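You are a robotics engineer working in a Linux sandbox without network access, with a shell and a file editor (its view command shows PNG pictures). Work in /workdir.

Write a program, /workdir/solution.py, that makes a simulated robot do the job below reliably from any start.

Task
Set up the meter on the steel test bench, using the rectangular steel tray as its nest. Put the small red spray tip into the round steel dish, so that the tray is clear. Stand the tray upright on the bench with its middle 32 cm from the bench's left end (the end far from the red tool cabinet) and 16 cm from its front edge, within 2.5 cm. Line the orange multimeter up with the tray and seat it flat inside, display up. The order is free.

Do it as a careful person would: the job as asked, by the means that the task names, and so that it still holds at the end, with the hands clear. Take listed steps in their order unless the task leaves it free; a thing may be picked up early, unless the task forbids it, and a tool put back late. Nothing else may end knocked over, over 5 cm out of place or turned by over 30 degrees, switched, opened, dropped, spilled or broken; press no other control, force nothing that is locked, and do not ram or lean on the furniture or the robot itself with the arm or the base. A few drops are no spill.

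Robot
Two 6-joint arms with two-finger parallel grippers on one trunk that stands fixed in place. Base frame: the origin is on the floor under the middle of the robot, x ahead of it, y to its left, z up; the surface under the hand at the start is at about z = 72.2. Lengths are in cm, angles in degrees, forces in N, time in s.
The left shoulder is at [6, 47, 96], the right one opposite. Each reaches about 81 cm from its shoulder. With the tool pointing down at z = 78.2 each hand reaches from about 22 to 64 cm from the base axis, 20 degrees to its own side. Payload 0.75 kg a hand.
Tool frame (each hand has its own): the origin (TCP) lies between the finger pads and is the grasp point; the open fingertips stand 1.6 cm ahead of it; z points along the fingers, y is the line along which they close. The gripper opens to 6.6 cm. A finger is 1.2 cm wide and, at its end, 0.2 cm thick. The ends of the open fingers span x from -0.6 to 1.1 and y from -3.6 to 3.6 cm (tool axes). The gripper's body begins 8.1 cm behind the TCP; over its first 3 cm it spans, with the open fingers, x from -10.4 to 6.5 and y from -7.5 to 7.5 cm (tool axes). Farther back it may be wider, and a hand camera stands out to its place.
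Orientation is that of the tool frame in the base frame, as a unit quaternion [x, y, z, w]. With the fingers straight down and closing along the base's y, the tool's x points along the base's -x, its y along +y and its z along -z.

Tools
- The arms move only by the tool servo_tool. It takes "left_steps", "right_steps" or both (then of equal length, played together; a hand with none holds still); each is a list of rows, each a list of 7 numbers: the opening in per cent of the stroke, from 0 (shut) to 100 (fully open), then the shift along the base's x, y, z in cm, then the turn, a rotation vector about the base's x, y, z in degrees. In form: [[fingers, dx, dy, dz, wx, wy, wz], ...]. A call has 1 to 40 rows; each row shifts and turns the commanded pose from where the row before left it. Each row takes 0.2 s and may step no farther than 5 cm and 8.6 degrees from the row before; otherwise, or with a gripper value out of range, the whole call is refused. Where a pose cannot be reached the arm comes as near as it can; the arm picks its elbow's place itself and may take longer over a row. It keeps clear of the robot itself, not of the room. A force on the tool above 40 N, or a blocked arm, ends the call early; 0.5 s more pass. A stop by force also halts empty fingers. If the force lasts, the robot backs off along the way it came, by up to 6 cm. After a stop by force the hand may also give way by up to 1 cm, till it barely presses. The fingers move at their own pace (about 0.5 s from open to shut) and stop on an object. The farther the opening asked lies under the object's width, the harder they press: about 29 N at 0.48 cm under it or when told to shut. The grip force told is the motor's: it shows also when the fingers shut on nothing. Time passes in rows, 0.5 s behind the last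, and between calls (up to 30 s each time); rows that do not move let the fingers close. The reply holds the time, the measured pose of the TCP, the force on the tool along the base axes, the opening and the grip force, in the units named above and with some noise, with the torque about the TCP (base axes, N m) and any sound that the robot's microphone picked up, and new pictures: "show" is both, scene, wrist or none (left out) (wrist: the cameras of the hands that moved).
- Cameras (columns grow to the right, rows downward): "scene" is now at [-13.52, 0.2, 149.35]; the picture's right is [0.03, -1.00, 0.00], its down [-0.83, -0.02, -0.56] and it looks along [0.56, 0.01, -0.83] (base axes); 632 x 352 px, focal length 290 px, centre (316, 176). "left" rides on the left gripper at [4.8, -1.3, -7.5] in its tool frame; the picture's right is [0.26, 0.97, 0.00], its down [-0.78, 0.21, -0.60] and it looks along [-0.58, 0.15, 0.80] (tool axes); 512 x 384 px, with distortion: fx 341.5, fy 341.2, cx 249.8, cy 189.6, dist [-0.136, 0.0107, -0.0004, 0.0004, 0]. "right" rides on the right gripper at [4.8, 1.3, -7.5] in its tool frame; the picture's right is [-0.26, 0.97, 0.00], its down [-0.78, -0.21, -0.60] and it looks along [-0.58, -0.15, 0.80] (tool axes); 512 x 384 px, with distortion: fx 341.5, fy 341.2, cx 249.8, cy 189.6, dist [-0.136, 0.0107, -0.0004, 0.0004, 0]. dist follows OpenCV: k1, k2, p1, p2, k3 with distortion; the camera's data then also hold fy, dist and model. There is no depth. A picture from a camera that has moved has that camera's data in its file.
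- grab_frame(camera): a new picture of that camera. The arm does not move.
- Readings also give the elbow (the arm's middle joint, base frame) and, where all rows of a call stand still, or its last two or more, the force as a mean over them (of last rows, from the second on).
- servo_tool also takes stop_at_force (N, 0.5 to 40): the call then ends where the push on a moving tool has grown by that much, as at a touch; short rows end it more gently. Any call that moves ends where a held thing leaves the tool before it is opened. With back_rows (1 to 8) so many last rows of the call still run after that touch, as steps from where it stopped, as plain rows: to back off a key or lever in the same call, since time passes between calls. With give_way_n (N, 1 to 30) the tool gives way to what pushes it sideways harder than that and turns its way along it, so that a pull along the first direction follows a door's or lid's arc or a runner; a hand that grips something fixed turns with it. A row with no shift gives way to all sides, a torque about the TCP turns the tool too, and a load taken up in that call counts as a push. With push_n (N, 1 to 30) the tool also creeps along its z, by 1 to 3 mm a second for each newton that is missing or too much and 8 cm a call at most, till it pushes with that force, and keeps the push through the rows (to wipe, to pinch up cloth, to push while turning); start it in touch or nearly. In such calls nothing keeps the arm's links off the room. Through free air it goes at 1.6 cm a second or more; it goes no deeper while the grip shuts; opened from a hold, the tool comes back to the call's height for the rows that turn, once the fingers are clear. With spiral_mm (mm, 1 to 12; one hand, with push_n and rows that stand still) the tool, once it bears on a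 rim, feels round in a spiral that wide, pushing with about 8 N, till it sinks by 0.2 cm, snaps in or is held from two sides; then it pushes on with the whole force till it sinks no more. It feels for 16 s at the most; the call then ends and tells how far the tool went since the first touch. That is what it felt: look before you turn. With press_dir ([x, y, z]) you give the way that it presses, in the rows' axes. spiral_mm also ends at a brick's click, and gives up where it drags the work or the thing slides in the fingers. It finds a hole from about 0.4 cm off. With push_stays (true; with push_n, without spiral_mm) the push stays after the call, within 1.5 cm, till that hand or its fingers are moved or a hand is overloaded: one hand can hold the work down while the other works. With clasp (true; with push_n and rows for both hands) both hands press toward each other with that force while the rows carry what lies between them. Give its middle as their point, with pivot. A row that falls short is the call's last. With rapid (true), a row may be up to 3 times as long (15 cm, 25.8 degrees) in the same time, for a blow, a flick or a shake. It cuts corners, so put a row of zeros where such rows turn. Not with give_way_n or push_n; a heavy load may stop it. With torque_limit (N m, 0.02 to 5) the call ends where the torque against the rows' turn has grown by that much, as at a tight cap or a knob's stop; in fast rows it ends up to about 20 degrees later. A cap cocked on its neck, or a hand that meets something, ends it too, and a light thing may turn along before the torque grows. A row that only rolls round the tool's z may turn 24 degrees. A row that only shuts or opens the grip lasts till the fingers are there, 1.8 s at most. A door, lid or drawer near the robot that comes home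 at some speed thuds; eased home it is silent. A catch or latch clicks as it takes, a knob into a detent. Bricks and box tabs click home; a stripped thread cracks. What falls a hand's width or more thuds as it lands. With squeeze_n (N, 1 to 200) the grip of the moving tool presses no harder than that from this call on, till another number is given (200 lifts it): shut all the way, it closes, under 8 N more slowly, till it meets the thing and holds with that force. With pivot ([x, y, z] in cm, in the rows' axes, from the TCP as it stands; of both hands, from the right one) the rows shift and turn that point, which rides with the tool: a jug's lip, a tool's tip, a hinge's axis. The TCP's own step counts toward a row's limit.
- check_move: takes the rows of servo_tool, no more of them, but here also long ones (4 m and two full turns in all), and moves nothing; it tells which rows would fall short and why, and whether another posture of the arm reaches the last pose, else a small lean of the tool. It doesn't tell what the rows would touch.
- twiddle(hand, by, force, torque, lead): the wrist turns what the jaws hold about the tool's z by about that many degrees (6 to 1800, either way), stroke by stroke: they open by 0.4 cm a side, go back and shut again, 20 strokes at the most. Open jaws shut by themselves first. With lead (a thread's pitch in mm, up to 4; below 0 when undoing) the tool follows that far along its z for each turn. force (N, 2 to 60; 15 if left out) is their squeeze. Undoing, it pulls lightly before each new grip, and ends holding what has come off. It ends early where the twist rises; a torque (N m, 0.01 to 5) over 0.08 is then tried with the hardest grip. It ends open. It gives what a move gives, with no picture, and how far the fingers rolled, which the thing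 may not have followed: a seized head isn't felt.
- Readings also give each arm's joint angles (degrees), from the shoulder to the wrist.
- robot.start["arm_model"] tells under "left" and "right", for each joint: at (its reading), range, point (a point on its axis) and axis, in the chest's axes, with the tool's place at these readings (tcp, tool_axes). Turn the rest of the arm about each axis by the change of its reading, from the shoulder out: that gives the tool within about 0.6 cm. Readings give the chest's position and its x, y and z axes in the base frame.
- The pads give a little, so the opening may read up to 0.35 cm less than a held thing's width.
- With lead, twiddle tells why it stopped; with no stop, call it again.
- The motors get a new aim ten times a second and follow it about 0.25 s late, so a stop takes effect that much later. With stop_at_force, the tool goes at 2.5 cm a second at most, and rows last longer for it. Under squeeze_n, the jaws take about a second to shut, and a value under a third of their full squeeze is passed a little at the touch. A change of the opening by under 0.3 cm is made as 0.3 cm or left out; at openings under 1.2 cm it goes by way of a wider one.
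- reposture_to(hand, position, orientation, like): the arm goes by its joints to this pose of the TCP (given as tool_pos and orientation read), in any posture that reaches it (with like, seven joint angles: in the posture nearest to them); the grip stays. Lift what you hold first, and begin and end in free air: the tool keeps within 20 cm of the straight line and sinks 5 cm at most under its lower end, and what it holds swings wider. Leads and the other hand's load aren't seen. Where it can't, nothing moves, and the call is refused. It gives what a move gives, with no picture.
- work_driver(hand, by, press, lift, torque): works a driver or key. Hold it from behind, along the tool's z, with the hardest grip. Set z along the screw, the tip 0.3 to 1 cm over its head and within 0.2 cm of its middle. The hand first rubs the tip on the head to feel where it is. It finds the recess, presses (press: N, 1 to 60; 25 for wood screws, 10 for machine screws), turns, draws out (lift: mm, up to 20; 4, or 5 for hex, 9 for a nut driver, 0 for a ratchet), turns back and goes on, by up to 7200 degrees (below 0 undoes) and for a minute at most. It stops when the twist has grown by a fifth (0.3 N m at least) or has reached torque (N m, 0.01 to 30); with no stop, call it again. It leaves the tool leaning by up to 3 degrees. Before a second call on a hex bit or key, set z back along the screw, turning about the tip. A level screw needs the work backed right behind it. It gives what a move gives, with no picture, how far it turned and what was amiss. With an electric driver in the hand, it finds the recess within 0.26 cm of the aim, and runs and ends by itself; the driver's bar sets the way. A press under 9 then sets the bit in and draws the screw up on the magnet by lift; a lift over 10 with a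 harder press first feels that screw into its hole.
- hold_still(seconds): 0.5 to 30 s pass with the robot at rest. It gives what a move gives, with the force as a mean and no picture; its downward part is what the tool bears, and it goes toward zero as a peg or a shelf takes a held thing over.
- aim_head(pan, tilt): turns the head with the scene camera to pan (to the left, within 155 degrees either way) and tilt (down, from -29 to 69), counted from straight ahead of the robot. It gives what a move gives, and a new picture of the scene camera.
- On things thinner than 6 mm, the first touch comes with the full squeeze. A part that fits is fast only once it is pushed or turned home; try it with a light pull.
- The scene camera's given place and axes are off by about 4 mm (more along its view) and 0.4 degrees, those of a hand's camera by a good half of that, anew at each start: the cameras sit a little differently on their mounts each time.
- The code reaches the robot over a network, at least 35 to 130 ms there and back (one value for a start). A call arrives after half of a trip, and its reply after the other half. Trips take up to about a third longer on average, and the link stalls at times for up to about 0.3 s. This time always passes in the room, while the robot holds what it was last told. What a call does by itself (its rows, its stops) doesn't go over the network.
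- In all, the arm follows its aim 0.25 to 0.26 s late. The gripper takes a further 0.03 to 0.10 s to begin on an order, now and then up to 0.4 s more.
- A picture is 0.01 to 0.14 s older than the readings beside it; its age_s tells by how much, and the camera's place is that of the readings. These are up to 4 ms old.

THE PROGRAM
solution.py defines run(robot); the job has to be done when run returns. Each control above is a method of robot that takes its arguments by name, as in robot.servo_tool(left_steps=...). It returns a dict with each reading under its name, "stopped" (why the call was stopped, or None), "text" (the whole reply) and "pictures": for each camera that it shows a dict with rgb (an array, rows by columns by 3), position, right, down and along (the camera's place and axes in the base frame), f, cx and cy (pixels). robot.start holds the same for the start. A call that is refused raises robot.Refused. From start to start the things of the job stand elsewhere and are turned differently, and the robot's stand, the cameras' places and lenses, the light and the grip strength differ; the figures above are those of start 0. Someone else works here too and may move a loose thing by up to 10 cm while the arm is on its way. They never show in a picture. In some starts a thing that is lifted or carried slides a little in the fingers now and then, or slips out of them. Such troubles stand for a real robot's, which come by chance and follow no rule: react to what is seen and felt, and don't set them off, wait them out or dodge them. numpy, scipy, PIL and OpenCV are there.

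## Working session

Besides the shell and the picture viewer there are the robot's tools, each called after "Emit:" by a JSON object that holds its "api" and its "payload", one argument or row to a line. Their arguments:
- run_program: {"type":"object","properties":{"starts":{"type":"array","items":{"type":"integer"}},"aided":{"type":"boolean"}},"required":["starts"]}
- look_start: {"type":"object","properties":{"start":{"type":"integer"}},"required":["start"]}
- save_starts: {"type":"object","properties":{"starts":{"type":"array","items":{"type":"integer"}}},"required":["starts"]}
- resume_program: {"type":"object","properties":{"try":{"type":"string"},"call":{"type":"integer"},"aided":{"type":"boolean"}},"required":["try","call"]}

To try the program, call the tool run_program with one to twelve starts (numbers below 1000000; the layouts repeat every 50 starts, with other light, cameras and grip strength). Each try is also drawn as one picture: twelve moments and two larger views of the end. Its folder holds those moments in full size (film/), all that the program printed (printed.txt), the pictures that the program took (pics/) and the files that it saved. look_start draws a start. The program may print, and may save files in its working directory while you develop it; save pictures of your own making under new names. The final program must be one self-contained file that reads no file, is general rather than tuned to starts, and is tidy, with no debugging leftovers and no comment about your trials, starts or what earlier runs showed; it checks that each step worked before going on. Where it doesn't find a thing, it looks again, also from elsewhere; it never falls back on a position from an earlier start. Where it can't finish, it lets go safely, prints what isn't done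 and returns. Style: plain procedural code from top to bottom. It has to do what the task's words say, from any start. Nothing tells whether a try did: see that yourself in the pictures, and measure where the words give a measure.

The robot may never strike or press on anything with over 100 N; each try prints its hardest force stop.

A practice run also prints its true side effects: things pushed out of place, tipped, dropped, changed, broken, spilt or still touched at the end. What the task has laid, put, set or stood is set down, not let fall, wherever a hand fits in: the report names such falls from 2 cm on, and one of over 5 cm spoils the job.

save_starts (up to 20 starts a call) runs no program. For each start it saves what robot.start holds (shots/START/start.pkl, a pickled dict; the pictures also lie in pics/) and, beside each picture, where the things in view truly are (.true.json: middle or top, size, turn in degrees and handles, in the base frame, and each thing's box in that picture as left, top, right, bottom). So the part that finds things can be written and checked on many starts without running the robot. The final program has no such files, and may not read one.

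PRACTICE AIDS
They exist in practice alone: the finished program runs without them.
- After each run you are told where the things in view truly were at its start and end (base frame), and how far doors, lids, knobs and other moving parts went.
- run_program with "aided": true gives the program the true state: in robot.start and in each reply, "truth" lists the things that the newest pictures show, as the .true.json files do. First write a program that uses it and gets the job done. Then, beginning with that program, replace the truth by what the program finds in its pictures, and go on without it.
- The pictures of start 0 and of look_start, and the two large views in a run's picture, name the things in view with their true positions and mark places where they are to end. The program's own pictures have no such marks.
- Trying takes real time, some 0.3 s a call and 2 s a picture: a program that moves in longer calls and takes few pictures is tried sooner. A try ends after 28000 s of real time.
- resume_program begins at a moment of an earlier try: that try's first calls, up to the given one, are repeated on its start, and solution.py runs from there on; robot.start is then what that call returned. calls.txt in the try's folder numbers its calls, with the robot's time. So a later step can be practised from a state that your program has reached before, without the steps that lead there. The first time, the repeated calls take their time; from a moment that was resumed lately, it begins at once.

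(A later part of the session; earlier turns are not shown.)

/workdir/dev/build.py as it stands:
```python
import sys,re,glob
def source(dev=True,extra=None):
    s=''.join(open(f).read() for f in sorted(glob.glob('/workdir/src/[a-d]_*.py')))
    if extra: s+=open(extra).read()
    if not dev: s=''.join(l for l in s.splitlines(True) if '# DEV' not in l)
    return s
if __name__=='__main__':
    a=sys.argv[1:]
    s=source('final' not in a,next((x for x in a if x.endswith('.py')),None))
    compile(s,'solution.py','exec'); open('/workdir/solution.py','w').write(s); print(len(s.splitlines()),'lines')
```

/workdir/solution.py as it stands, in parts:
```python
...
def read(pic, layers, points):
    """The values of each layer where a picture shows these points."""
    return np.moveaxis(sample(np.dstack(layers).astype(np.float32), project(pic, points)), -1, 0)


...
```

Emit:
{"api": "run_program", "payload": {
  "starts": [333,334,335,336,337,338,339,350,351,352,353,354],
  "aided": true
}}

```text
start 333: the program ran to its end; ended at 121 s after 48 calls; force stops 0; side effects: none; picture: runs/058_start333/film.png
truly, at the start (base frame, cm): red spray tip middle [40.0, 22.0, 74.0], turned -90.0 degrees; parts dish top [58.5, 4.7, 73.6], turned 93.0 degrees; steel drip tray middle [40.0, 22.0, 73.9], turned -90.0 degrees; the steel test bench top [42.0, 15.0, 72.2], turned -90.0 degrees; orange multimeter middle [32.0, -6.1, 75.0], turned 79.0 degrees; drip tray top [40.0, 22.0, 72.6], turned -90.0 degrees; steel parts dish middle [58.5, 4.7, 74.3], turned 93.0 degrees; brass hose nipple middle [27.0, -36.2, 73.9], turned -50.0 degrees
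truly, at the end (base frame, cm): red spray tip middle [58.4, 5.1, 75.0], turned -33.0 degrees; parts dish top [58.5, 4.7, 73.6], turned 93.0 degrees; steel drip tray middle [36.6, 10.0, 73.9], turned -90.0 degrees; the steel test bench top [42.0, 15.0, 72.2], turned -90.0 degrees; orange multimeter middle [36.7, 10.0, 75.4], turned 89.0 degrees; motor shaft middle [32.8, -59.4, 83.5], turned to 0.0 degrees (shut 0.0, open 360.0); brass hose nipple middle [27.0, -36.2, 73.9], turned -50.0 degrees; brass hose union middle [44.0, -39.4, 73.7], turned -110.0 degrees
truly, parts that move: motor shaft turns from 0 (shut) to 360 (open) degrees: 0 at the start, 0 to 0 on the way, 0 at the end
TTT Done.

start 334: the program ran to its end; ended at 202 s after 72 calls; force stops 0; side effects: none; picture: runs/058_start334/film.png
truly, at the start (base frame, cm): red spray tip middle [37.0, 19.4, 74.0], turned -90.0 degrees; parts dish top [58.3, 8.3, 73.6], turned -13.0 degrees; steel drip tray middle [37.0, 19.4, 73.9], turned -90.0 degrees; the steel test bench top [42.0, 10.0, 72.2], turned -90.0 degrees; orange multimeter middle [28.8, -11.8, 75.0], turned 41.0 degrees; drip tray top [37.0, 19.4, 72.6], turned -90.0 degrees; steel parts dish middle [58.3, 8.3, 74.3], turned -13.0 degrees; black spray gun middle [50.3, -26.3, 73.8], turned -80.0 degrees; black filter housing middle [67.0, -21.0, 76.6], turned -90.0 degrees
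truly, at the end (base frame, cm): red spray tip middle [58.6, 8.4, 75.0], turned -72.0 degrees; parts dish top [58.3, 8.3, 73.6], turned -13.0 degrees; steel drip tray middle [36.9, 4.7, 73.9], turned -91.0 degrees; the steel test bench top [42.0, 10.0, 72.2], turned -90.0 degrees; orange multimeter middle [37.0, 4.9, 75.4], turned 89.0 degrees; brass hose nipple middle [27.0, -41.2, 73.9], turned -50.0 degrees; motor shaft middle [32.8, -64.4, 83.5], turned to 0.0 degrees (shut 0.0, open 360.0); brass hose union middle [41.0, -42.0, 73.7], turned -110.0 degrees; black spray gun middle [50.3, -26.3, 73.8], turned -80.0 degrees
truly, parts that move: motor shaft turns from 0 (shut) to 360 (open) degrees: 0 at the start, 0 to 0 on the way, 0 at the end
TTTTTT Done.

start 335: the program ran to its end; ended at 175 s after 64 calls; force stops 0; side effects: none; picture: runs/058_start335/film.png
truly, at the start (base frame, cm): red spray tip middle [39.2, 17.0, 74.0], turned -90.0 degrees; parts dish top [53.8, -4.3, 73.6], turned 72.0 degrees; steel drip tray middle [39.2, 17.0, 73.9], turned -90.0 degrees; the steel test bench top [37.0, 10.0, 72.2], turned -90.0 degrees; orange multimeter middle [31.8, -19.5, 75.0], turned -120.0 degrees; drip tray top [39.2, 17.0, 72.6], turned -90.0 degrees; steel parts dish middle [53.8, -4.3, 74.3], turned 72.0 degrees; drive isolator middle [68.6, -16.1, 120.9], turned to 0.0 degrees (shut 0.0, open 90.0)
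truly, at the end (base frame, cm): red spray tip middle [54.0, -4.2, 75.0], turned -112.0 degrees; parts dish top [53.8, -4.3, 73.6], turned 72.0 degrees; steel drip tray middle [32.2, 4.7, 73.9], turned -90.0 degrees; the steel test bench top [37.0, 10.0, 72.2], turned -90.0 degrees; orange multimeter middle [32.1, 4.9, 75.4], turned -90.0 degrees; brass hose nipple middle [22.0, -41.2, 73.9], turned -50.0 degrees; motor shaft middle [27.8, -64.4, 83.5], turned to 0.0 degrees (shut 0.0, open 360.0); brass hose union middle [43.2, -44.4, 73.7], turned -110.0 degrees; black spray gun middle [52.5, -28.7, 73.8], turned -80.0 degrees
truly, parts that move: drive isolator turns from 0 (shut) to 90 (open) degrees: 0 at the start, 0 to 0 on the way, 0 at the end; motor shaft turns from 0 (shut) to 360 (open) degrees: 0 at the start, 0 to 0 on the way, 0 at the end
TTTTT Done.

start 336: the program ran to its end; ended at 234 s after 80 calls; force stops 0; side effects: none; picture: runs/058_start336/film.png
truly, at the start (base frame, cm): red spray tip middle [42.0, 20.8, 74.0], turned -90.0 degrees; parts dish top [63.7, 5.5, 73.6], turned -150.0 degrees; steel drip tray middle [42.0, 20.8, 73.9], turned -90.0 degrees; the steel test bench top [47.0, 10.0, 72.2], turned -90.0 degrees; orange multimeter middle [32.8, -16.8, 75.0], turned -27.0 degrees; drip tray top [42.0, 20.8, 72.6], turned -90.0 degrees; steel parts dish middle [63.7, 5.5, 74.3], turned -150.0 degrees; brass hose nipple middle [32.0, -41.2, 73.9], turned -50.0 degrees; black spray gun middle [55.3, -24.9, 73.8], turned -80.0 degrees; brass hose union middle [46.0, -40.6, 73.7], turned -110.0 degrees
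truly, at the end (base frame, cm): red spray tip middle [62.8, 7.4, 75.0], turned -32.0 degrees; parts dish top [63.7, 5.5, 73.6], turned -150.0 degrees; steel drip tray middle [41.9, 5.1, 73.9], turned -92.0 degrees; the steel test bench top [47.0, 10.0, 72.2], turned -90.0 degrees; orange multimeter middle [41.8, 5.1, 75.4], turned -92.0 degrees; brass hose nipple middle [32.0, -41.2, 73.9], turned -50.0 degrees; motor shaft middle [37.8, -64.4, 83.5], turned to 0.0 degrees (shut 0.0, open 360.0); brass hose union middle [46.0, -40.6, 73.7], turned -110.0 degrees
truly, parts that move: motor shaft turns from 0 (shut) to 360 (open) degrees: 0 at the start, 0 to 0 on the way, 0 at the end
TTTTTTT Done.

start 337: the program ran to its end; ended at 166 s after 60 calls; force stops 0; side effects: none; picture: runs/058_start337/film.png
truly, at the start (base frame, cm): red spray tip middle [37.0, 21.9, 74.0], turned -90.0 degrees; parts dish top [56.7, 17.5, 73.6], turned -170.0 degrees; steel drip tray middle [37.0, 21.9, 73.9], turned -90.0 degrees; the steel test bench top [42.0, 10.0, 72.2], turned -90.0 degrees; orange multimeter middle [30.8, -14.3, 75.0], turned 78.0 degrees; drip tray top [37.0, 21.9, 72.6], turned -90.0 degrees; black spray gun middle [50.3, -23.7, 73.8], turned -80.0 degrees; steel parts dish middle [56.7, 17.5, 74.3], turned -170.0 degrees; black filter housing middle [67.0, -18.4, 76.6], turned -90.0 degrees; brass hose union middle [41.0, -39.4, 73.7], turned -110.0 degrees; brass hose nipple middle [27.0, -41.2, 73.9], turned -50.0 degrees
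truly, at the end (base frame, cm): red spray tip middle [57.4, 17.9, 75.0], turned -65.0 degrees; parts dish top [56.7, 17.5, 73.6], turned -170.0 degrees; steel drip tray middle [36.8, 4.8, 73.9], turned -90.0 degrees; the steel test bench top [42.0, 10.0, 72.2], turned -90.0 degrees; orange multimeter middle [36.7, 4.8, 75.4], turned 90.0 degrees; brass hose nipple middle [27.0, -41.2, 73.9], turned -50.0 degrees; motor shaft middle [32.8, -64.4, 83.5], turned to 0.0 degrees (shut 0.0, open 360.0); brass hose union middle [41.0, -39.4, 73.7], turned -110.0 degrees; black spray gun middle [50.3, -23.7, 73.8], turned -80.0 degrees
truly, parts that move: motor shaft turns from 0 (shut) to 360 (open) degrees: 0 at the start, 0 to 0 on the way, 0 at the end
FTTTT Done.

start 338: the program ran to its end; ended at 259 s after 87 calls; force stops 0; side effects: none; picture: runs/058_start338/film.png
truly, at the start (base frame, cm): red spray tip middle [37.0, 27.1, 74.0], turned -90.0 degrees; parts dish top [55.6, 7.8, 73.6], turned -171.0 degrees; steel drip tray middle [37.0, 27.1, 73.9], turned -90.0 degrees; the steel test bench top [42.0, 15.0, 72.2], turned -90.0 degrees; orange multimeter middle [34.0, -6.8, 75.0], turned -1.0 degrees; drip tray top [37.0, 27.1, 72.6], turned -90.0 degrees; steel parts dish middle [55.6, 7.8, 74.3], turned -171.0 degrees
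truly, at the end (base frame, cm): red spray tip middle [56.3, 8.0, 75.0], turned -28.0 degrees; parts dish top [55.6, 7.8, 73.6], turned -171.0 degrees; steel drip tray middle [37.0, 10.1, 73.9], turned -90.0 degrees; the steel test bench top [42.0, 15.0, 72.2], turned -90.0 degrees; orange multimeter middle [37.0, 9.9, 75.4], turned -91.0 degrees; motor shaft middle [32.8, -59.4, 83.5], turned to 0.0 degrees (shut 0.0, open 360.0); brass hose nipple middle [27.0, -36.2, 73.9], turned -50.0 degrees; brass hose union middle [41.0, -34.3, 73.7], turned -110.0 degrees
truly, parts that move: motor shaft turns from 0 (shut) to 360 (open) degrees: 0 at the start, 0 to 0 on the way, 0 at the end
FTTTTTTT Done.

start 339: the program ran to its end; ended at 247 s after 81 calls; force stops 0; side effects: none; picture: runs/058_start339/film.png
truly, at the start (base frame, cm): red spray tip middle [40.8, 17.0, 74.0], turned -90.0 degrees; parts dish top [60.8, 2.0, 73.6], turned -90.0 degrees; steel drip tray middle [40.8, 17.0, 73.9], turned -90.0 degrees; the steel test bench top [42.0, 10.0, 72.2], turned -90.0 degrees; orange multimeter middle [30.9, -13.4, 75.0], turned 173.0 degrees; drip tray top [40.8, 17.0, 72.6], turned -90.0 degrees; steel parts dish middle [60.8, 2.0, 74.3], turned -90.0 degrees
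truly, at the end (base frame, cm): red spray tip middle [60.2, 4.3, 75.0], turned -29.0 degrees; parts dish top [60.9, 2.1, 73.6], turned -89.0 degrees; steel drip tray middle [36.9, 5.1, 73.9], turned -90.0 degrees; the steel test bench top [42.0, 10.0, 72.2], turned -90.0 degrees; orange multimeter middle [37.0, 5.2, 75.4], turned 91.0 degrees; brass hose nipple middle [27.0, -41.2, 73.9], turned -50.0 degrees; motor shaft middle [32.8, -64.4, 83.5], turned to 0.0 degrees (shut 0.0, open 360.0); brass hose union middle [44.8, -44.4, 73.7], turned -110.0 degrees; black spray gun middle [54.1, -28.7, 73.8], turned -80.0 degrees
truly, parts that move: motor shaft turns from 0 (shut) to 360 (open) degrees: 0 at the start, 0 to 0 on the way, 0 at the end
TTTTTTT Done.

start 350: the program ran to its end; ended at 239 s after 80 calls; force stops 0; side effects: none; picture: runs/058_start350/film.png
truly, at the start (base frame, cm): red spray tip middle [38.6, 22.0, 74.0], turned -90.0 degrees; parts dish top [53.3, 2.8, 73.6], turned -103.0 degrees; steel drip tray middle [38.6, 22.0, 73.9], turned -90.0 degrees; the steel test bench top [37.0, 15.0, 72.2], turned -90.0 degrees; orange multimeter middle [27.4, -6.4, 75.0], turned 5.0 degrees; drip tray top [38.6, 22.0, 72.6], turned -90.0 degrees; steel parts dish middle [53.3, 2.8, 74.3], turned -103.0 degrees; black spray gun middle [51.9, -23.7, 73.8], turned -80.0 degrees; black filter housing middle [68.6, -18.3, 76.6], turned -90.0 degrees
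truly, at the end (base frame, cm): red spray tip middle [53.1, 3.4, 75.0], turned -46.0 degrees; parts dish top [53.3, 2.8, 73.6], turned -103.0 degrees; steel drip tray middle [31.9, 9.5, 73.9], turned -90.0 degrees; the steel test bench top [37.0, 15.0, 72.2], turned -90.0 degrees; orange multimeter middle [31.8, 9.4, 75.4], turned 89.0 degrees; motor shaft middle [27.8, -59.4, 83.5], turned to 0.0 degrees (shut 0.0, open 360.0); brass hose nipple middle [22.0, -36.2, 73.9], turned -50.0 degrees; brass hose union middle [42.6, -39.4, 73.7], turned -110.0 degrees; speed dial of the drive middle [67.5, -59.6, 113.9], turned to 0.0 degrees (shut 0.0, open 240.0); black spray gun middle [51.9, -23.7, 73.8], turned -80.0 degrees
truly, parts that move: motor shaft turns from 0 (shut) to 360 (open) degrees: 0 at the start, 0 to 0 on the way, 0 at the end; speed dial of the drive turns from 0 (shut) to 240 (open) degrees: 0 at the start, 0 to 0 on the way, 0 at the end
TTTTTTT Done.

start 351: the program ran to its end; ended at 188 s after 72 calls; force stops 1, the hardest at 40 N; side effects: none; picture: runs/058_start351/film.png
truly, at the start (base frame, cm): red spray tip middle [47.0, 20.5, 74.0], turned -90.0 degrees; parts dish top [67.1, 14.0, 73.6], turned -113.0 degrees; steel drip tray middle [47.0, 20.5, 73.9], turned -90.0 degrees; the steel test bench top [52.0, 10.0, 72.2], turned -90.0 degrees; orange multimeter middle [38.0, -13.0, 75.0], turned 77.0 degrees; drip tray top [47.0, 20.5, 72.6], turned -90.0 degrees; steel parts dish middle [67.1, 14.0, 74.3], turned -113.0 degrees
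truly, at the end (base frame, cm): red spray tip middle [66.4, 15.9, 75.0], turned -42.0 degrees; parts dish top [67.1, 14.0, 73.6], turned -113.0 degrees; steel drip tray middle [47.8, 5.4, 73.9], turned -92.0 degrees; the steel test bench top [52.0, 10.0, 72.2], turned -90.0 degrees; orange multimeter middle [47.9, 5.6, 75.4], turned 90.0 degrees; brass hose nipple middle [37.0, -41.2, 73.9], turned -50.0 degrees; motor shaft middle [42.8, -64.4, 83.5], turned to 0.0 degrees (shut 0.0, open 360.0); brass hose union middle [51.0, -40.9, 73.7], turned -110.0 degrees
truly, parts that move: motor shaft turns from 0 (shut) to 360 (open) degrees: 0 at the start, 0 to 0 on the way, 0 at the end
TTTSFT Done.

start 352: the program ran to its end; ended at 202 s after 69 calls; force stops 0; side effects: none; picture: runs/058_start352/film.png
truly, at the start (base frame, cm): red spray tip middle [39.8, 22.0, 74.0], turned -90.0 degrees; parts dish top [59.8, 7.0, 73.6], turned -90.0 degrees; steel drip tray middle [39.8, 22.0, 73.9], turned -90.0 degrees; the steel test bench top [37.0, 15.0, 72.2], turned -90.0 degrees; orange multimeter middle [28.1, -8.9, 75.0], turned 38.0 degrees; drip tray top [39.8, 22.0, 72.6], turned -90.0 degrees; brass hose nipple middle [22.0, -36.2, 73.9], turned -50.0 degrees
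truly, at the end (base frame, cm): red spray tip middle [60.4, 7.4, 75.0], turned -131.0 degrees; parts dish top [59.8, 7.0, 73.6], turned -90.0 degrees; steel drip tray middle [31.7, 9.9, 73.9], turned -89.0 degrees; the steel test bench top [37.0, 15.0, 72.2], turned -90.0 degrees; orange multimeter middle [31.8, 9.9, 75.4], turned 90.0 degrees; motor shaft middle [27.8, -59.4, 83.5], turned to 0.0 degrees (shut 0.0, open 360.0); brass hose nipple middle [22.0, -36.2, 73.9], turned -50.0 degrees; brass hose union middle [43.8, -39.4, 73.7], turned -110.0 degrees; speed dial of the drive middle [67.5, -59.6, 113.9], turned to 0.0 degrees (shut 0.0, open 240.0)
truly, parts that move: motor shaft turns from 0 (shut) to 360 (open) degrees: 0 at the start, 0 to 0 on the way, 0 at the end; speed dial of the drive turns from 0 (shut) to 240 (open) degrees: 0 at the start, 0 to 0 on the way, 0 at the end; run key of the drive slides from 0 (shut) to 4 (open) mm: -0 at the start, -0 to -0 on the way, -0 at the end; drive isolator turns from 0 (shut) to 90 (open) degrees: 0 at the start, 0 to 0 on the way, 0 at the end
FTTTTT Done.

start 353: the program ran to its end; ended at 180 s after 64 calls; force stops 0; side effects: none; picture: runs/058_start353/film.png
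truly, at the start (base frame, cm): red spray tip middle [44.5, 22.0, 74.0], turned -90.0 degrees; parts dish top [64.5, 7.0, 73.6], turned -90.0 degrees; steel drip tray middle [44.5, 22.0, 73.9], turned -90.0 degrees; the steel test bench top [42.0, 15.0, 72.2], turned -90.0 degrees; orange multimeter middle [38.1, -18.4, 75.0], turned -27.0 degrees; drip tray top [44.5, 22.0, 72.6], turned -90.0 degrees; brass hose nipple middle [27.0, -36.2, 73.9], turned -50.0 degrees; steel parts dish middle [64.5, 7.0, 74.3], turned -90.0 degrees; black spray gun middle [57.8, -23.7, 73.8], turned -80.0 degrees; brass hose union middle [48.5, -39.4, 73.7], turned -110.0 degrees; drive isolator middle [73.6, -11.1, 120.9], turned to 0.0 degrees (shut 0.0, open 90.0)
truly, at the end (base frame, cm): red spray tip middle [64.2, 8.6, 75.0], turned -29.0 degrees; parts dish top [64.5, 7.0, 73.6], turned -90.0 degrees; steel drip tray middle [37.1, 10.2, 73.9], turned -90.0 degrees; the steel test bench top [42.0, 15.0, 72.2], turned -90.0 degrees; orange multimeter middle [37.1, 10.2, 75.4], turned -90.0 degrees; motor shaft middle [32.8, -59.4, 83.5], turned to 0.0 degrees (shut 0.0, open 360.0); brass hose nipple middle [27.0, -36.2, 73.9], turned -50.0 degrees; brass hose union middle [48.5, -39.4, 73.7], turned -110.0 degrees
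truly, parts that move: drive isolator turns from 0 (shut) to 90 (open) degrees: 0 at the start, 0 to 0 on the way, 0 at the end; motor shaft turns from 0 (shut) to 360 (open) degrees: 0 at the start, 0 to 0 on the way, 0 at the end
TTTTT Done.

start 354: the program ran to its end; ended at 204 s after 72 calls; force stops 0; side effects: none; picture: runs/058_start354/film.png
truly, at the start (base frame, cm): red spray tip middle [42.2, 17.0, 74.0], turned -90.0 degrees; parts dish top [57.3, -6.0, 73.6], turned -80.0 degrees; steel drip tray middle [42.2, 17.0, 73.9], turned -90.0 degrees; the steel test bench top [42.0, 10.0, 72.2], turned -90.0 degrees; orange multimeter middle [31.6, -19.6, 75.0], turned 150.0 degrees; drip tray top [42.2, 17.0, 72.6], turned -90.0 degrees; steel parts dish middle [57.3, -6.0, 74.3], turned -80.0 degrees; brass hose nipple middle [27.0, -41.2, 73.9], turned -50.0 degrees
truly, at the end (base frame, cm): red spray tip middle [58.2, -5.9, 75.0], turned -96.0 degrees; parts dish top [57.3, -6.0, 73.6], turned -80.0 degrees; steel drip tray middle [37.0, 5.0, 73.9], turned -90.0 degrees; the steel test bench top [42.0, 10.0, 72.2], turned -90.0 degrees; orange multimeter middle [37.0, 5.1, 75.4], turned 90.0 degrees; brass hose nipple middle [27.0, -41.2, 73.9], turned -50.0 degrees; motor shaft middle [32.8, -64.4, 83.5], turned to 0.0 degrees (shut 0.0, open 360.0); brass hose union middle [46.2, -44.4, 73.7], turned -110.0 degrees
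truly, parts that move: motor shaft turns from 0 (shut) to 360 (open) degrees: 0 at the start, 0 to 0 on the way, 0 at the end; drive isolator turns from 0 (shut) to 90 (open) degrees: 0 at the start, 0 to 0 on the way, 0 at the end
TTTTTT Done.
```

```bash
cd /workdir; awk '/carry_meter/{f=1} f' runs/058_start351/dev.txt | cut -c1-230 | head -90; cat runs/058_start351/printed.txt | tail -5
```

```text
   carry_meter [1.31] {'lost': False, 'left': np.float64(-79.98841615903174), 'right': np.float64(85.01158384096826)}
   #35 l [-0.29 -0.18  0.21] [  5.  65. -28.] F21 r [-0.15 -0.14 -0.21] [-6. 29.  7.] F9
   observe left meter [-0.02 -0.54 -0.24  0.3  -0.16  0.21] view 1.00 found 1.00 chi 2.8 [0.17 0.12 0.26 0.61 0.59 0.73]
   observe right meter [-0.13  0.22 -0.07  0.29  0.12 -0.47] view 1.00 found 0.86 chi 0.6 [0.1  0.12 0.37 0.57 0.89 0.56]
   #36 l [ 0.02  0.18 -0.22] [ 83.  25. -14.] F6 r [-0.1  -0.08 -0.2 ] [ 83.  44. -44.] F7
   observe left meter [-0.32 -0.11 -0.01 -0.52 -0.42  0.42] view 0.41 found 1.00 chi 1.1 [0.12 0.09 0.28 0.63 0.83 1.12]
   observe right meter [-0.26  0.01 -0.28 -0.01 -0.26  0.65] view 0.42 found 0.74 chi 1.4 [0.29 0.49 0.39 1.58 2.31 2.8 ]
   #37 l [-0.05  0.15 -0.14] [ 92.  24. -23.] F15 r [-0.21 -0.15 -0.12] [ 91.  42. -52.] F13
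   observe left meter [-0.   -0.    0.06 -0.06  0.   -0.06] view 0.43 found 1.00 chi 0.2 [0.05 0.08 0.18 0.54 0.65 0.75]
   observe right meter [-0.05 -0.02 -0.01 -0.16 -0.32 -0.23] view 0.42 found 0.75 chi 0.3 [0.05 0.12 0.23 0.83 1.01 1.18]
   #38 l [ 0.02 -0.05  0.03] [ 94.  24. -25.] F19 r [-0.13 -0.02 -0.02] [ 94.  42. -55.] F13
   #39 l [-0.25 -0.09 -0.04] [ 92.  23. -22.] F19 r [-0.04  0.14  0.02] [ 94.  42. -55.] F13
   #40 r [-0.18  0.39 -0.07] [ 94.  41. -53.] F20
   hold [   0.63    0.04    3.2  -181.22    0.      0.  ] width 10.22 [ 38.27 -10.55  72.2   91.03   0.    -0.  ] tip(66.4 15.9 75.0 -42 0) tray(48.0 5.2 73.9 -90 0) meter(38.4 -10.6 75.0 90 0)
Stopped: stopped in row 7 (left hand): the force on the tool passed its limit at 40 N (the readings are from after the stop); the commanded pose is now the measured one
   carry [-0.27  0.4  -2.99  5.68  0.    0.  ] width 10.25 tip(66.4 15.9 75.0 -42 0) tray(47.9 5.1 73.9 -91 0) meter(38.3 -10.3 75.9 95 12)
   #44 l [ 0.13 -0.04  0.38] [ 86.  25. -17.] F23 r [ 0.04 -0.09  0.55] [ 90.  42. -50.] F13
   #45 l [ 0.21 -0.12  0.7 ] [ 78.  26. -10.] F20 r [0.29 0.05 0.78] [ 79.  44. -38.] F17
== done False
   #46 l [ 0.27 -0.1   0.74] [-0. 87.  6.] F10 r [0.27 0.1  0.74] [-3. 90. 18.] F9
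   meter [ 38.3  -10.21  72.2   94.35   0.     0.  ] 1.0 1.0
   tip [67.5 16. ] 4.5175037
   vessels dish [45.63  3.81] 0.72 tray [47.34  6.78 89.45] 0.34; dish [67.7  13.92] 0.67 tray [47.55  5.12 89.52] 0.83;
== t 126.0 [] goal [47.0, 4.8, 72.2, 90.0, 0.0, 0.0] meter [38.3, -10.2, 72.2, 94.3, 0.0, 0.0] tray [47.4, 5.2, 72.2, 89.7, -0.0, 0.0] dish [67.7, 13.9, 72.2, 3.2, 0.0, 0.0] tip [67.4, 16.2] tip(66.4 15.9 75.0 -42 0) tray(47.8 5.4
   effort 1.26 1.16 [38.   -9.25 72.2  90.    0.    0.  ]
   carry_meter [1.26] {'lost': False, 'left': np.float64(-80.26811001673569), 'right': np.float64(84.73188998326431)}
   #50 l [ 0.03 -0.11  0.15] [  5.  65. -27.] F22 r [-0.02 -0.04  0.01] [-8. 28.  9.] F8
   observe left meter [ 0.07 -0.22 -0.18  0.05 -0.28 -0.05] view 0.99 found 1.00 chi 0.8 [0.18 0.12 0.27 0.63 0.59 0.76]
   observe right meter [-0.01  0.02 -0.03 -0.01  0.07 -0.16] view 1.00 found 0.86 chi 0.1 [0.11 0.12 0.36 0.54 0.89 0.53]
   #51 l [ 0.06 -0.11 -0.33] [ 86.  25. -17.] F7 r [-0.23  0.06 -0.14] [ 82.  44. -42.] F5
   observe left meter [-0.08  0.03 -0.03 -0.06 -0.16  0.15] view 0.48 found 1.00 chi 0.3 [0.11 0.08 0.25 0.6  0.72 1.01]
   observe right meter [-0.07  0.06  0.01 -0.06 -0.14  0.03] view 0.38 found 0.86 chi 0.2 [0.18 0.12 0.33 0.81 1.12 1.35]
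   #52 l [ 0.04  0.07 -0.18] [ 95.  24. -25.] F18 r [-0.02  0.12 -0.18] [ 91.  42. -51.] F14
   observe left meter [-0.02  0.03  0.05 -0.03  0.08  0.09] view 0.46 found 1.00 chi 0.1 [0.04 0.08 0.17 0.55 0.59 0.73]
   observe right meter [ 0.01 -0.02  0.03 -0.17 -0.14 -0.29] view 0.42 found 0.72 chi 0.3 [0.05 0.14 0.27 0.93 1.17 1.32]
   #53 l [-0.05  0.05 -0.17] [ 95.  24. -26.] F18 r [0.09 0.03 0.07] [ 94.  42. -54.] F14
   #54 l [-0.14 -0.05 -0.16] [ 95.  23. -25.] F21 r [-0.08 -0.08 -0.05] [ 94.  42. -54.] F13
   #55 r [-0.33  0.5   0.09] [ 94.  41. -54.] F23
   hold [   0.58    0.01    3.12 -179.65    0.      0.  ] width 10.32 [ 38.32 -10.34  72.2   94.32   0.     0.  ] tip(66.4 15.9 75.0 -42 0) tray(47.8 5.4 73.9 -92 0) meter(38.4 -10.5 75.0 94 0)
   #58 l [-0.02  0.   -0.15] [ 83.  24. -13.] F19 r [-0.11 -0.01 -0.14] [ 87.  41. -44.] F18
   carry [0.09 0.01 0.14 0.45 0.   0.  ] width 10.29 tip(66.4 15.9 75.0 -42 0) tray(47.8 5.4 73.9 -92 0) meter(38.5 -10.5 79.1 94 3)
   see_meter [ 38.45 -10.36  76.36  94.31   3.03   0.78] 0.43846153846153846 1.0 [0.13 0.13 0.12 0.56 0.48 0.72]
   see_meter [ 38.38 -10.45  76.34  94.32   2.8    0.67] 0.4153846153846154 0.9814814814814815 [0.1  0.13 0.11 0.43 0.6  0.69]
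   hold [   0.54    0.24    3.43 -179.19    0.      0.  ] width 10.29 [ 38.43 -10.41  76.34  94.32   2.93   0.65] tip(66.4 15.9 75.0 -42 0) tray(47.8 5.4 73.9 -92 0) meter(38.5 -10.5 79.1 94 3)
   #59 l [-0.31 -0.11  0.11] [ 84.  28. -18.] F21 r [ 0.06 -0.1  -0.43] [ 83.  39. -36.] F27
   carry [ 0.16  0.11  0.16 -1.95  0.    0.  ] width 10.25 tip(66.4 15.9 75.0 -42 0) tray(47.8 5.4 73.9 -92 0) meter(40.9 -6.4 79.3 91 1)
   #60 l [-0.24 -0.1  -0.36] [ 84.  32. -22.] F20 r [ 0.08 -0.03 -0.01] [ 78.  38. -27.] F28
   carry [ 0.1   0.05  0.18 -1.82  0.    0.  ] width 10.29 tip(66.4 15.9 75.0 -42 0) tray(47.8 5.4 73.9 -92 0) meter(43.1 -2.5 79.3 90 6)
   #61 l [-0.04 -0.21  0.17] [ 82.  36. -25.] F22 r [-0.05 -0.22 -0.46] [ 72.  37. -17.] F28
   carry [0.07 0.23 0.14 0.15 0.   0.  ] width 10.27 tip(66.4 15.9 75.0 -42 0) tray(47.8 5.4 73.9 -92 0) meter(45.3 1.5 79.4 91 2)
   #62 l [-0.33 -0.27  0.  ] [ 79.  40. -25.] F16 r [ 0.24 -0.32 -0.23] [63. 37. -5.] F33
   carry [ 0.08  0.3   0.11 -3.14  0.    0.  ] width 10.24 tip(66.4 15.9 75.0 -42 0) tray(47.8 5.4 73.9 -92 0) meter(47.6 5.6 79.3 86 3)
   see_meter [47.41  5.64 76.53 86.34  2.35  2.16] 0.4230769230769231 1.0 [0.12 0.14 0.13 0.46 0.58 0.6 ]
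   see_meter [47.32  5.71 76.54 86.27  2.48  2.07] 0.4461538461538462 0.8275862068965517 [0.17 0.28 0.22 0.64 1.3  1.01]
   hold [   0.54    0.25    3.5  -178.91    0.      0.  ] width 10.24 [47.35  5.68 76.55 86.28  2.43  2.17] tip(66.4 15.9 75.0 -42 0) tray(47.8 5.4 73.9 -92 0) meter(47.6 5.6 79.3 86 3)
   observe left tray [ 0.38  0.16  0.03 -1.99  0.03 -0.15] view 0.11 found 0.94 chi 1.3 [1.37 0.5  1.13 0.77 3.5  3.71]
   observe right tray [-0.02 -0.04  0.01  0.41  0.05 -0.06] view 0.07 found 0.90 chi 0.1 [1.37 0.54 1.23 1.97 3.65 3.83]
   see_meter [47.38  5.62 76.53 86.39  2.35  2.23] 0.4230769230769231 1.0 [0.12 0.14 0.13 0.46 0.58 0.61]
   see_meter [47.3   5.73 76.54 86.27  2.55  2.09] 0.4461538461538462 0.8275862068965517 [0.16 0.28 0.22 0.64 1.3  0.99]
   hold [   0.55    0.25    3.49 -178.9     0.      0.  ] width 10.21 [47.32  5.68 76.56 86.32  2.43  2.26] tip(66.4 15.9 75.0 -42 0) tray(47.8 5.4 73.9 -92 0) meter(47.6 5.6 79.3 86 3)
   line_up 0.15 0.35 [-0.34  0.16  4.36 -1.6   0.    0.  ]
   #63 l [-0.25 -0.26 -0.31] [ 78.  41. -25.] F23 r [-0.04 -0.22 -0.22] [63. 38. -3.] F30
   carry [ 0.17  0.23  0.26 -1.37  0.    0.  ] width 10.22 tip(66.4 15.9 75.0 -42 0) tray(47.8 5.4 73.9 -92 0) meter(48.1 5.6 79.5 86 5)
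   see_meter [47.88  5.81 76.75 86.5   4.09  2.54] 0.4230769230769231 1.0 [0.12 0.14 0.13 0.5  0.57 0.6 ]
   see_meter [47.8   5.88 76.83 86.41  4.04  2.48] 0.4461538461538462 0.8448275862068966 [0.15 0.23 0.18 0.61 1.09 0.95]
   hold [   0.54    0.23    3.46 -178.76    0.      0.  ] width 10.22 [47.83  5.86 76.81 86.41  4.14  2.56] tip(66.4 15.9 75.0 -42 0) tray(47.8 5.4 73.9 -92 0) meter(48.1 5.6 79.5 86 5)
   observe left tray [ 0.    0.02  0.01 -0.24  0.   -0.05] view 0.10 found 0.93 chi 0.1 [1.19 0.54 1.11 0.96 3.54 3.68]
   observe right tray [-0.01  0.03  0.04  0.42  0.14 -0.12] view 0.07 found 0.90 chi 0.2 [1.21 0.53 1.18 1.99 3.61 3.75]
   see_meter [47.88  5.81 76.77 86.52  4.11  2.59] 0.4230769230769231 1.0 [0.12 0.14 0.13 0.5  0.57 0.6 ]
   see_meter [47.79  5.87 76.8  86.39  4.06  2.5 ] 0.4461538461538462 0.8448275862068966 [0.15 0.23 0.19 0.61 1.1  0.96]
   hold [   0.54    0.23    3.46 -178.84    0.      0.  ] width 10.23 [47.82  5.85 76.79 86.42  4.14  2.6 ] tip(66.4 15.9 75.0 -42 0) tray(47.8 5.4 73.9 -92 0) meter(48.1 5.6 79.5 86 5)
   line_up 0.24 -0.15 [ 0.16  0.24  4.58 -1.47  0.    0.  ]
   #64 l [-0.37  0.02 -0.47] [ 81.  40. -28.] F25 r [-0.05  0.07  0.09] [66. 37. -8.] F10
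   carry [ 0.22 -0.04  0.19 -2.1   0.    0.  ] width 10.27 tip(66.4 15.9 75.0 -42 0) tray(47.8 5.4 73.9 -92 0) meter(48.2 5.4 77.3 86 7)
   see_meter [47.91  5.67 74.48 85.99  6.82  3.08] 0.4230769230769231 1.0 [0.14 0.16 0.15 0.56 0.59 0.64]
   see_meter [47.84  5.26 74.78 85.34  4.17  2.17] 0.45384615384615384 0.6610169491525424 [0.26 0.34 0.26 0.98 1.6  1.81]
   hold [   0.51    0.32    3.44 -178.75    0.      0.  ] width 10.27 [47.92  5.6  74.52 85.7   6.26  2.53] tip(66.4 15.9 75.0 -42 0) tray(47.8 5.4 73.9 -92 0) meter(48.2 5.4 77.3 86 7)
   lower_in tilt [ 0.06 -6.09] [2.33 2.84] [False False]
   #65 l [-0.06  0.02 -0.06] [ 83.  40. -30.] F14 r [-0.26  0.05  0.05] [67. 37. -9.] F37
   carry [ 0.18 -0.03  0.    1.03  0.    0.  ] width 10.27 tip(66.4 15.9 75.0 -42 0) tray(47.8 5.4 73.9 -92 0) meter(48.1 5.5 76.2 89 5)
   #66 l [ 0.12 -0.08  0.18] [ 83.  40. -31.] F27 r [-0.08 -0.08 -0.11] [ 67.  37. -10.] F11
   carry [-0.01  0.09 -0.03  1.33  0.    0.  ] width 10.28 tip(66.4 15.9 75.0 -42 0) tray(47.8 5.4 73.9 -92 0) meter(47.9 5.6 75.5 90 2)
   #67 l [0.2  0.14 0.18] [ 83.  40. -32.] F21 r [ 0.04 -0.06  0.24] [ 68.  37. -11.] F25
   #68 l [0.07 0.15 0.01] [ 76.  43. -24.] F19 r [0.08 0.01 0.1 ] [64. 40. -6.] F22
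== done True
   #69 l [0.18 0.06 0.21] [ 0. 88.  6.] F13 r [ 0.13  0.17 -0.39] [-3. 93. 17.] F13
   meter [48.32  5.69 72.2  89.6  -0.   -0.  ] 1.0 1.0
   tip [67.5 16. ] 4.510188
   vessels dish [67.53 13.88] 0.67 tray [47.6   5.49 92.42] 0.32; dish [67.53 13.84] 0.66 tray [47.57  5.51 92.08] 0.32;
   #71 l [ 0.1  -0.02  0.13] [ 0. 77.  1.] F21
TTTSFT Done.
```

View /workdir/runs/058_start351/film.png

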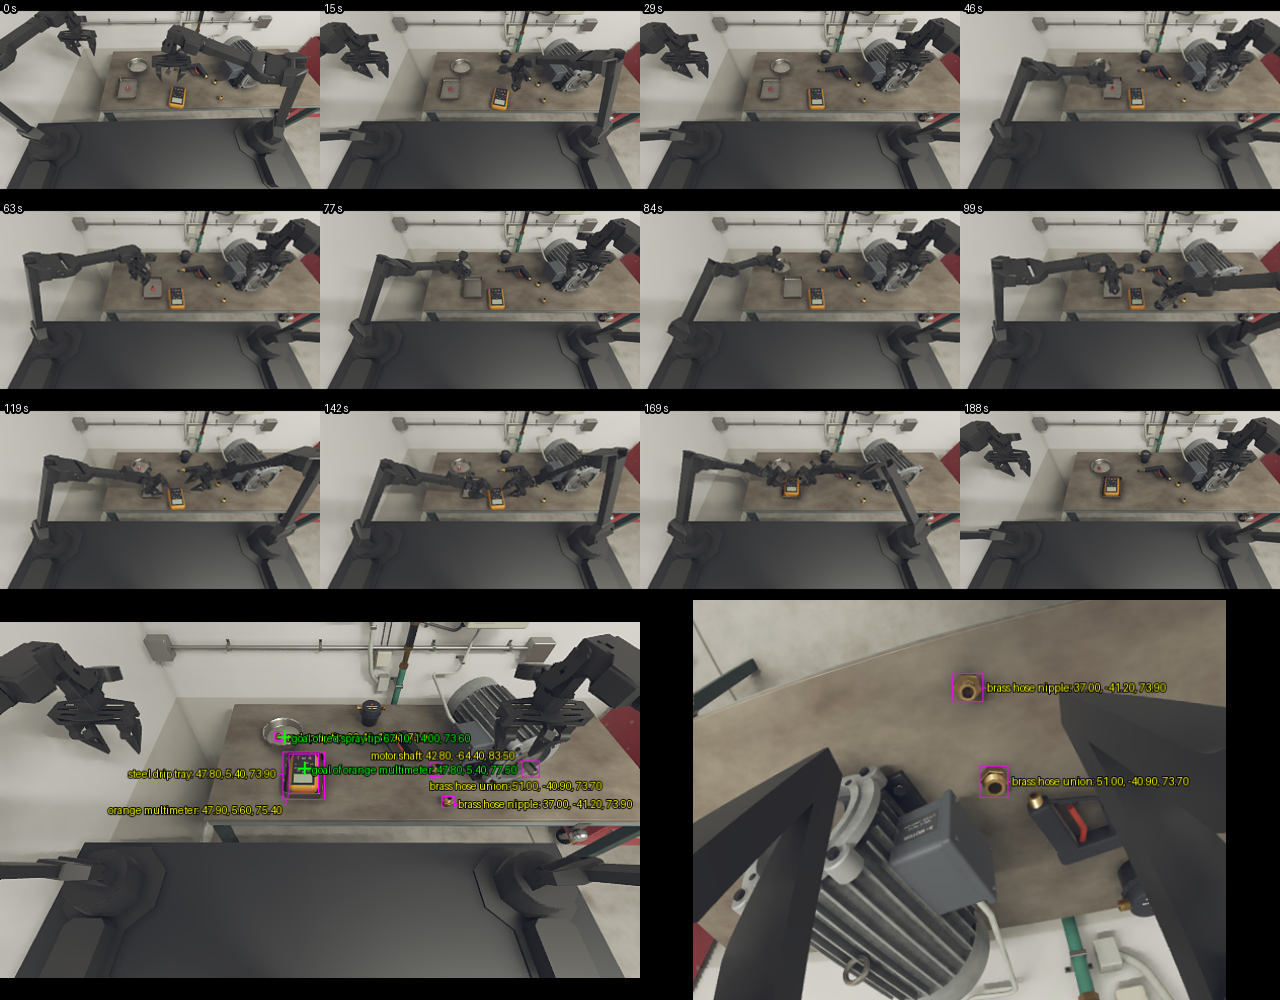

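```bash
cd /workdir; python3 dev/build.py final; grep -n -i -E "DEV|truth|pickle|LOG\b|open\(|copy\.|print\(" solution.py; echo ---; awk 'length>120' solution.py | wc -l; python3 -m pyflakes solution.py 2>&1 | head; python3 -c "import solution; print('ok')"; grep -n "#" solution.py | cut -c1-140; tail -20 solution.py; head -14 solution.py; cp solution.py /workdir/dev/final_v1.py
```

```text
1503 lines
142:    return blur(np.log(pic["rgb"].mean(2) + 8.0), sigma)
160:    logs = blur(np.log(pic["rgb"] + 8.0), 0.7)
253:    logs = blur(np.log(pic["rgb"] + 10.0), max(0.5, 0.17 * scale))
593:            print("Stopped:", trouble)
651:        print("Stopped:", refusal)
1503:    print("Not done: " + "; ".join(left) if left else "Done.")
---
0
python3.13: No module named pyflakes
ok
15:BENCH_DEPTH = 57.5                       # the robot's platform hides the front edge, so it is reckoned from the back
17:METER = np.array([4.9, 8.0, 5.6])        # half width, half length, height
18:PLATE = np.array([3.8, 6.83, 4.65])      # the meter's dark face: half width, half length, height
19:DISPLAY = np.array([3.05, 2.5, 5.97])    # half width, from, to
20:TRAY = np.array([6.48, 8.98, 3.5])       # half width, half length, height
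23:DISC = np.array([1.4, 0.97])             # the tip's red foot: radius, height
25:PLATFORM = np.array([17.5, 60.0, 83.8])  # the robot's own platform: front, half width, top
26:MOTOR = np.array([14.0, 78.0])           # the fixed motor begins this far from the bench's front edge and left end
31:SURE = 0.55                              # the score from which the tray or the dish counts as found
34:# ---------------------------------------------------------------- geometry
109:# ---------------------------------------------------------------- pictures
177:# ---------------------------------------------------------------- fitting models
259:        r, f, g, a = (patch.sum(1).T for patch in patches)  # ring, face, glass, around: orange, light, count
328:# ---------------------------------------------------------------- finding things
451:# ---------------------------------------------------------------- the arms
455:SAG = np.array([0.0, 0.027, 0.009, 0.035, 0.023, 0.0])          # degrees for each cm of lever
456:FRICTION = np.array([0.14, 0.43, 0.26, 0.03, 0.15, 0.13])       # degrees, without load
457:STIFFNESS = np.array([230.0, 240.0, 510.0, 90.0, 200.0, 50.0])  # N cm for each degree
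458:# What an arm's readings may be off by: its joints, its camera's place and axes, and a shift against the head camera.
461:MARGINS = np.array([[1, 1, 24, 1, 1, 1], [-1] * 6])             # kept from the joints' ends; the elbow stays bent
463:GENTLE, FIRM = 8.0, 11.0                                        # the range of the squeeze between both hands
758:# ---------------------------------------------------------------- planning
764:GYRATION = 7.6     # how far out from its middle the meter rubs on the bench
765:EDGE_MARGIN = 6.0  # how near to the bench's edge the meter's middle may come
767:FINGERTIP = {hand: np.array([0.2, SIDE[hand] * OPENING / 2, 1.6]) for hand in HANDS}  # the lower one in a clasp
771:SLIDE, LOW, HALFWAY, OVER_RIM = 0.6, 1.2, 2.1, 4.3  # heights at which things are carried
1015:# ---------------------------------------------------------------- looking
1170:# ---------------------------------------------------------------- one hand: the tray and the tip
1289:# ---------------------------------------------------------------- both hands: the meter
1462:    job["doubt"][SLOTS["tray"], SLOTS["tray"]] += np.diag([0.5, 0.5, 3])  # it may have been nudged
1466:# ---------------------------------------------------------------- the job
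        return push_meter(job, push)
    if tray_off(job) > 0.9 or abs(wrap(job["tray"][3] - job["goal"][3], 180)) > 8:
        return move_tray(job, job["goal"])
    if not tip_in_dish(job):
        return move_tip(job)
    push = plan_push(job, target, most_risk=1.6) if now > 2 else None
    return carry_meter(job, seat) if push is None else push_meter(job, push)


def run(robot):
    """Surveys the bench and takes the next step, till the survey shows the job done or no more can be done."""
    job, failures = new_job(robot), 0
    for step in range(MOST_STEPS + 1):
        missing = survey(job)
        left = ["the %s was not found" % name for name in missing] or undone(job)
        if missing or not left or step == MOST_STEPS or failures == MOST_FAILURES:
            break
        failures = 0 if next_step(job) else failures + 1
    park(job)
    print("Not done: " + "; ".join(left) if left else "Done.")
"""Sets up the multimeter in the steel tray.

The meter is slid into line beside the tray's place with shut fingers, the tray is carried there by one wall, and
the red tip is put into the dish. The meter is wider than a gripper opens, so both hands then clasp it between
their lower fingertips and seat it. Before each step the head camera surveys the bench, which also checks the
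step before; the hand cameras refine what it found.
Poses of things are [x, y, z of the underside, heading of the short axis, tilt about x, tilt about y].
"""
import cv2
import numpy as np
from numpy.linalg import norm
from scipy.spatial.transform import Rotation as Rot

BENCH_Z = 72.2
```

```bash
cd /workdir; python3 - <<'E'
import ast,re,builtins
s=open('solution.py').read(); t=ast.parse(s)
defs=[n.name for n in t.body if isinstance(n,ast.FunctionDef)]
for n in t.body:
    if isinstance(n,ast.Assign):
        defs+= [x.id for tt in n.targets for x in ast.walk(tt) if isinstance(x,ast.Name)]
loads=[x.id for x in ast.walk(t) if isinstance(x,ast.Name) and isinstance(x.ctx,ast.Load)]
print('unused top',[d for d in defs if d not in loads])
for f in t.body:
    if isinstance(f,ast.FunctionDef):
        st={x.id for x in ast.walk(f) if isinstance(x,ast.Name) and isinstance(x.ctx,ast.Store)}|{a.arg for x in ast.walk(f) if isinstance(x,ast.arguments) for a in x.args+([x.kwarg] if x.kwarg else [])}|{x.name for x in ast.walk(f) if isinstance(x,(ast.FunctionDef,ast.ExceptHandler)) and x is not f}
        ld={x.id for x in ast.walk(f) if isinstance(x,ast.Name) and isinstance(x.ctx,ast.Load)}
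        if st-ld-{'_'}: print('unused local',f.name,st-ld-{'_'})
        u=ld-st-set(defs)-set(dir(builtins))-{'np','cv2','norm','Rot'}
        if u: print('undefined',f.name,u)
print('triple blank',len(re.findall(r'\n\n\n\n',s)))
E
```

```text
unused top ['run']
triple blank 0
```

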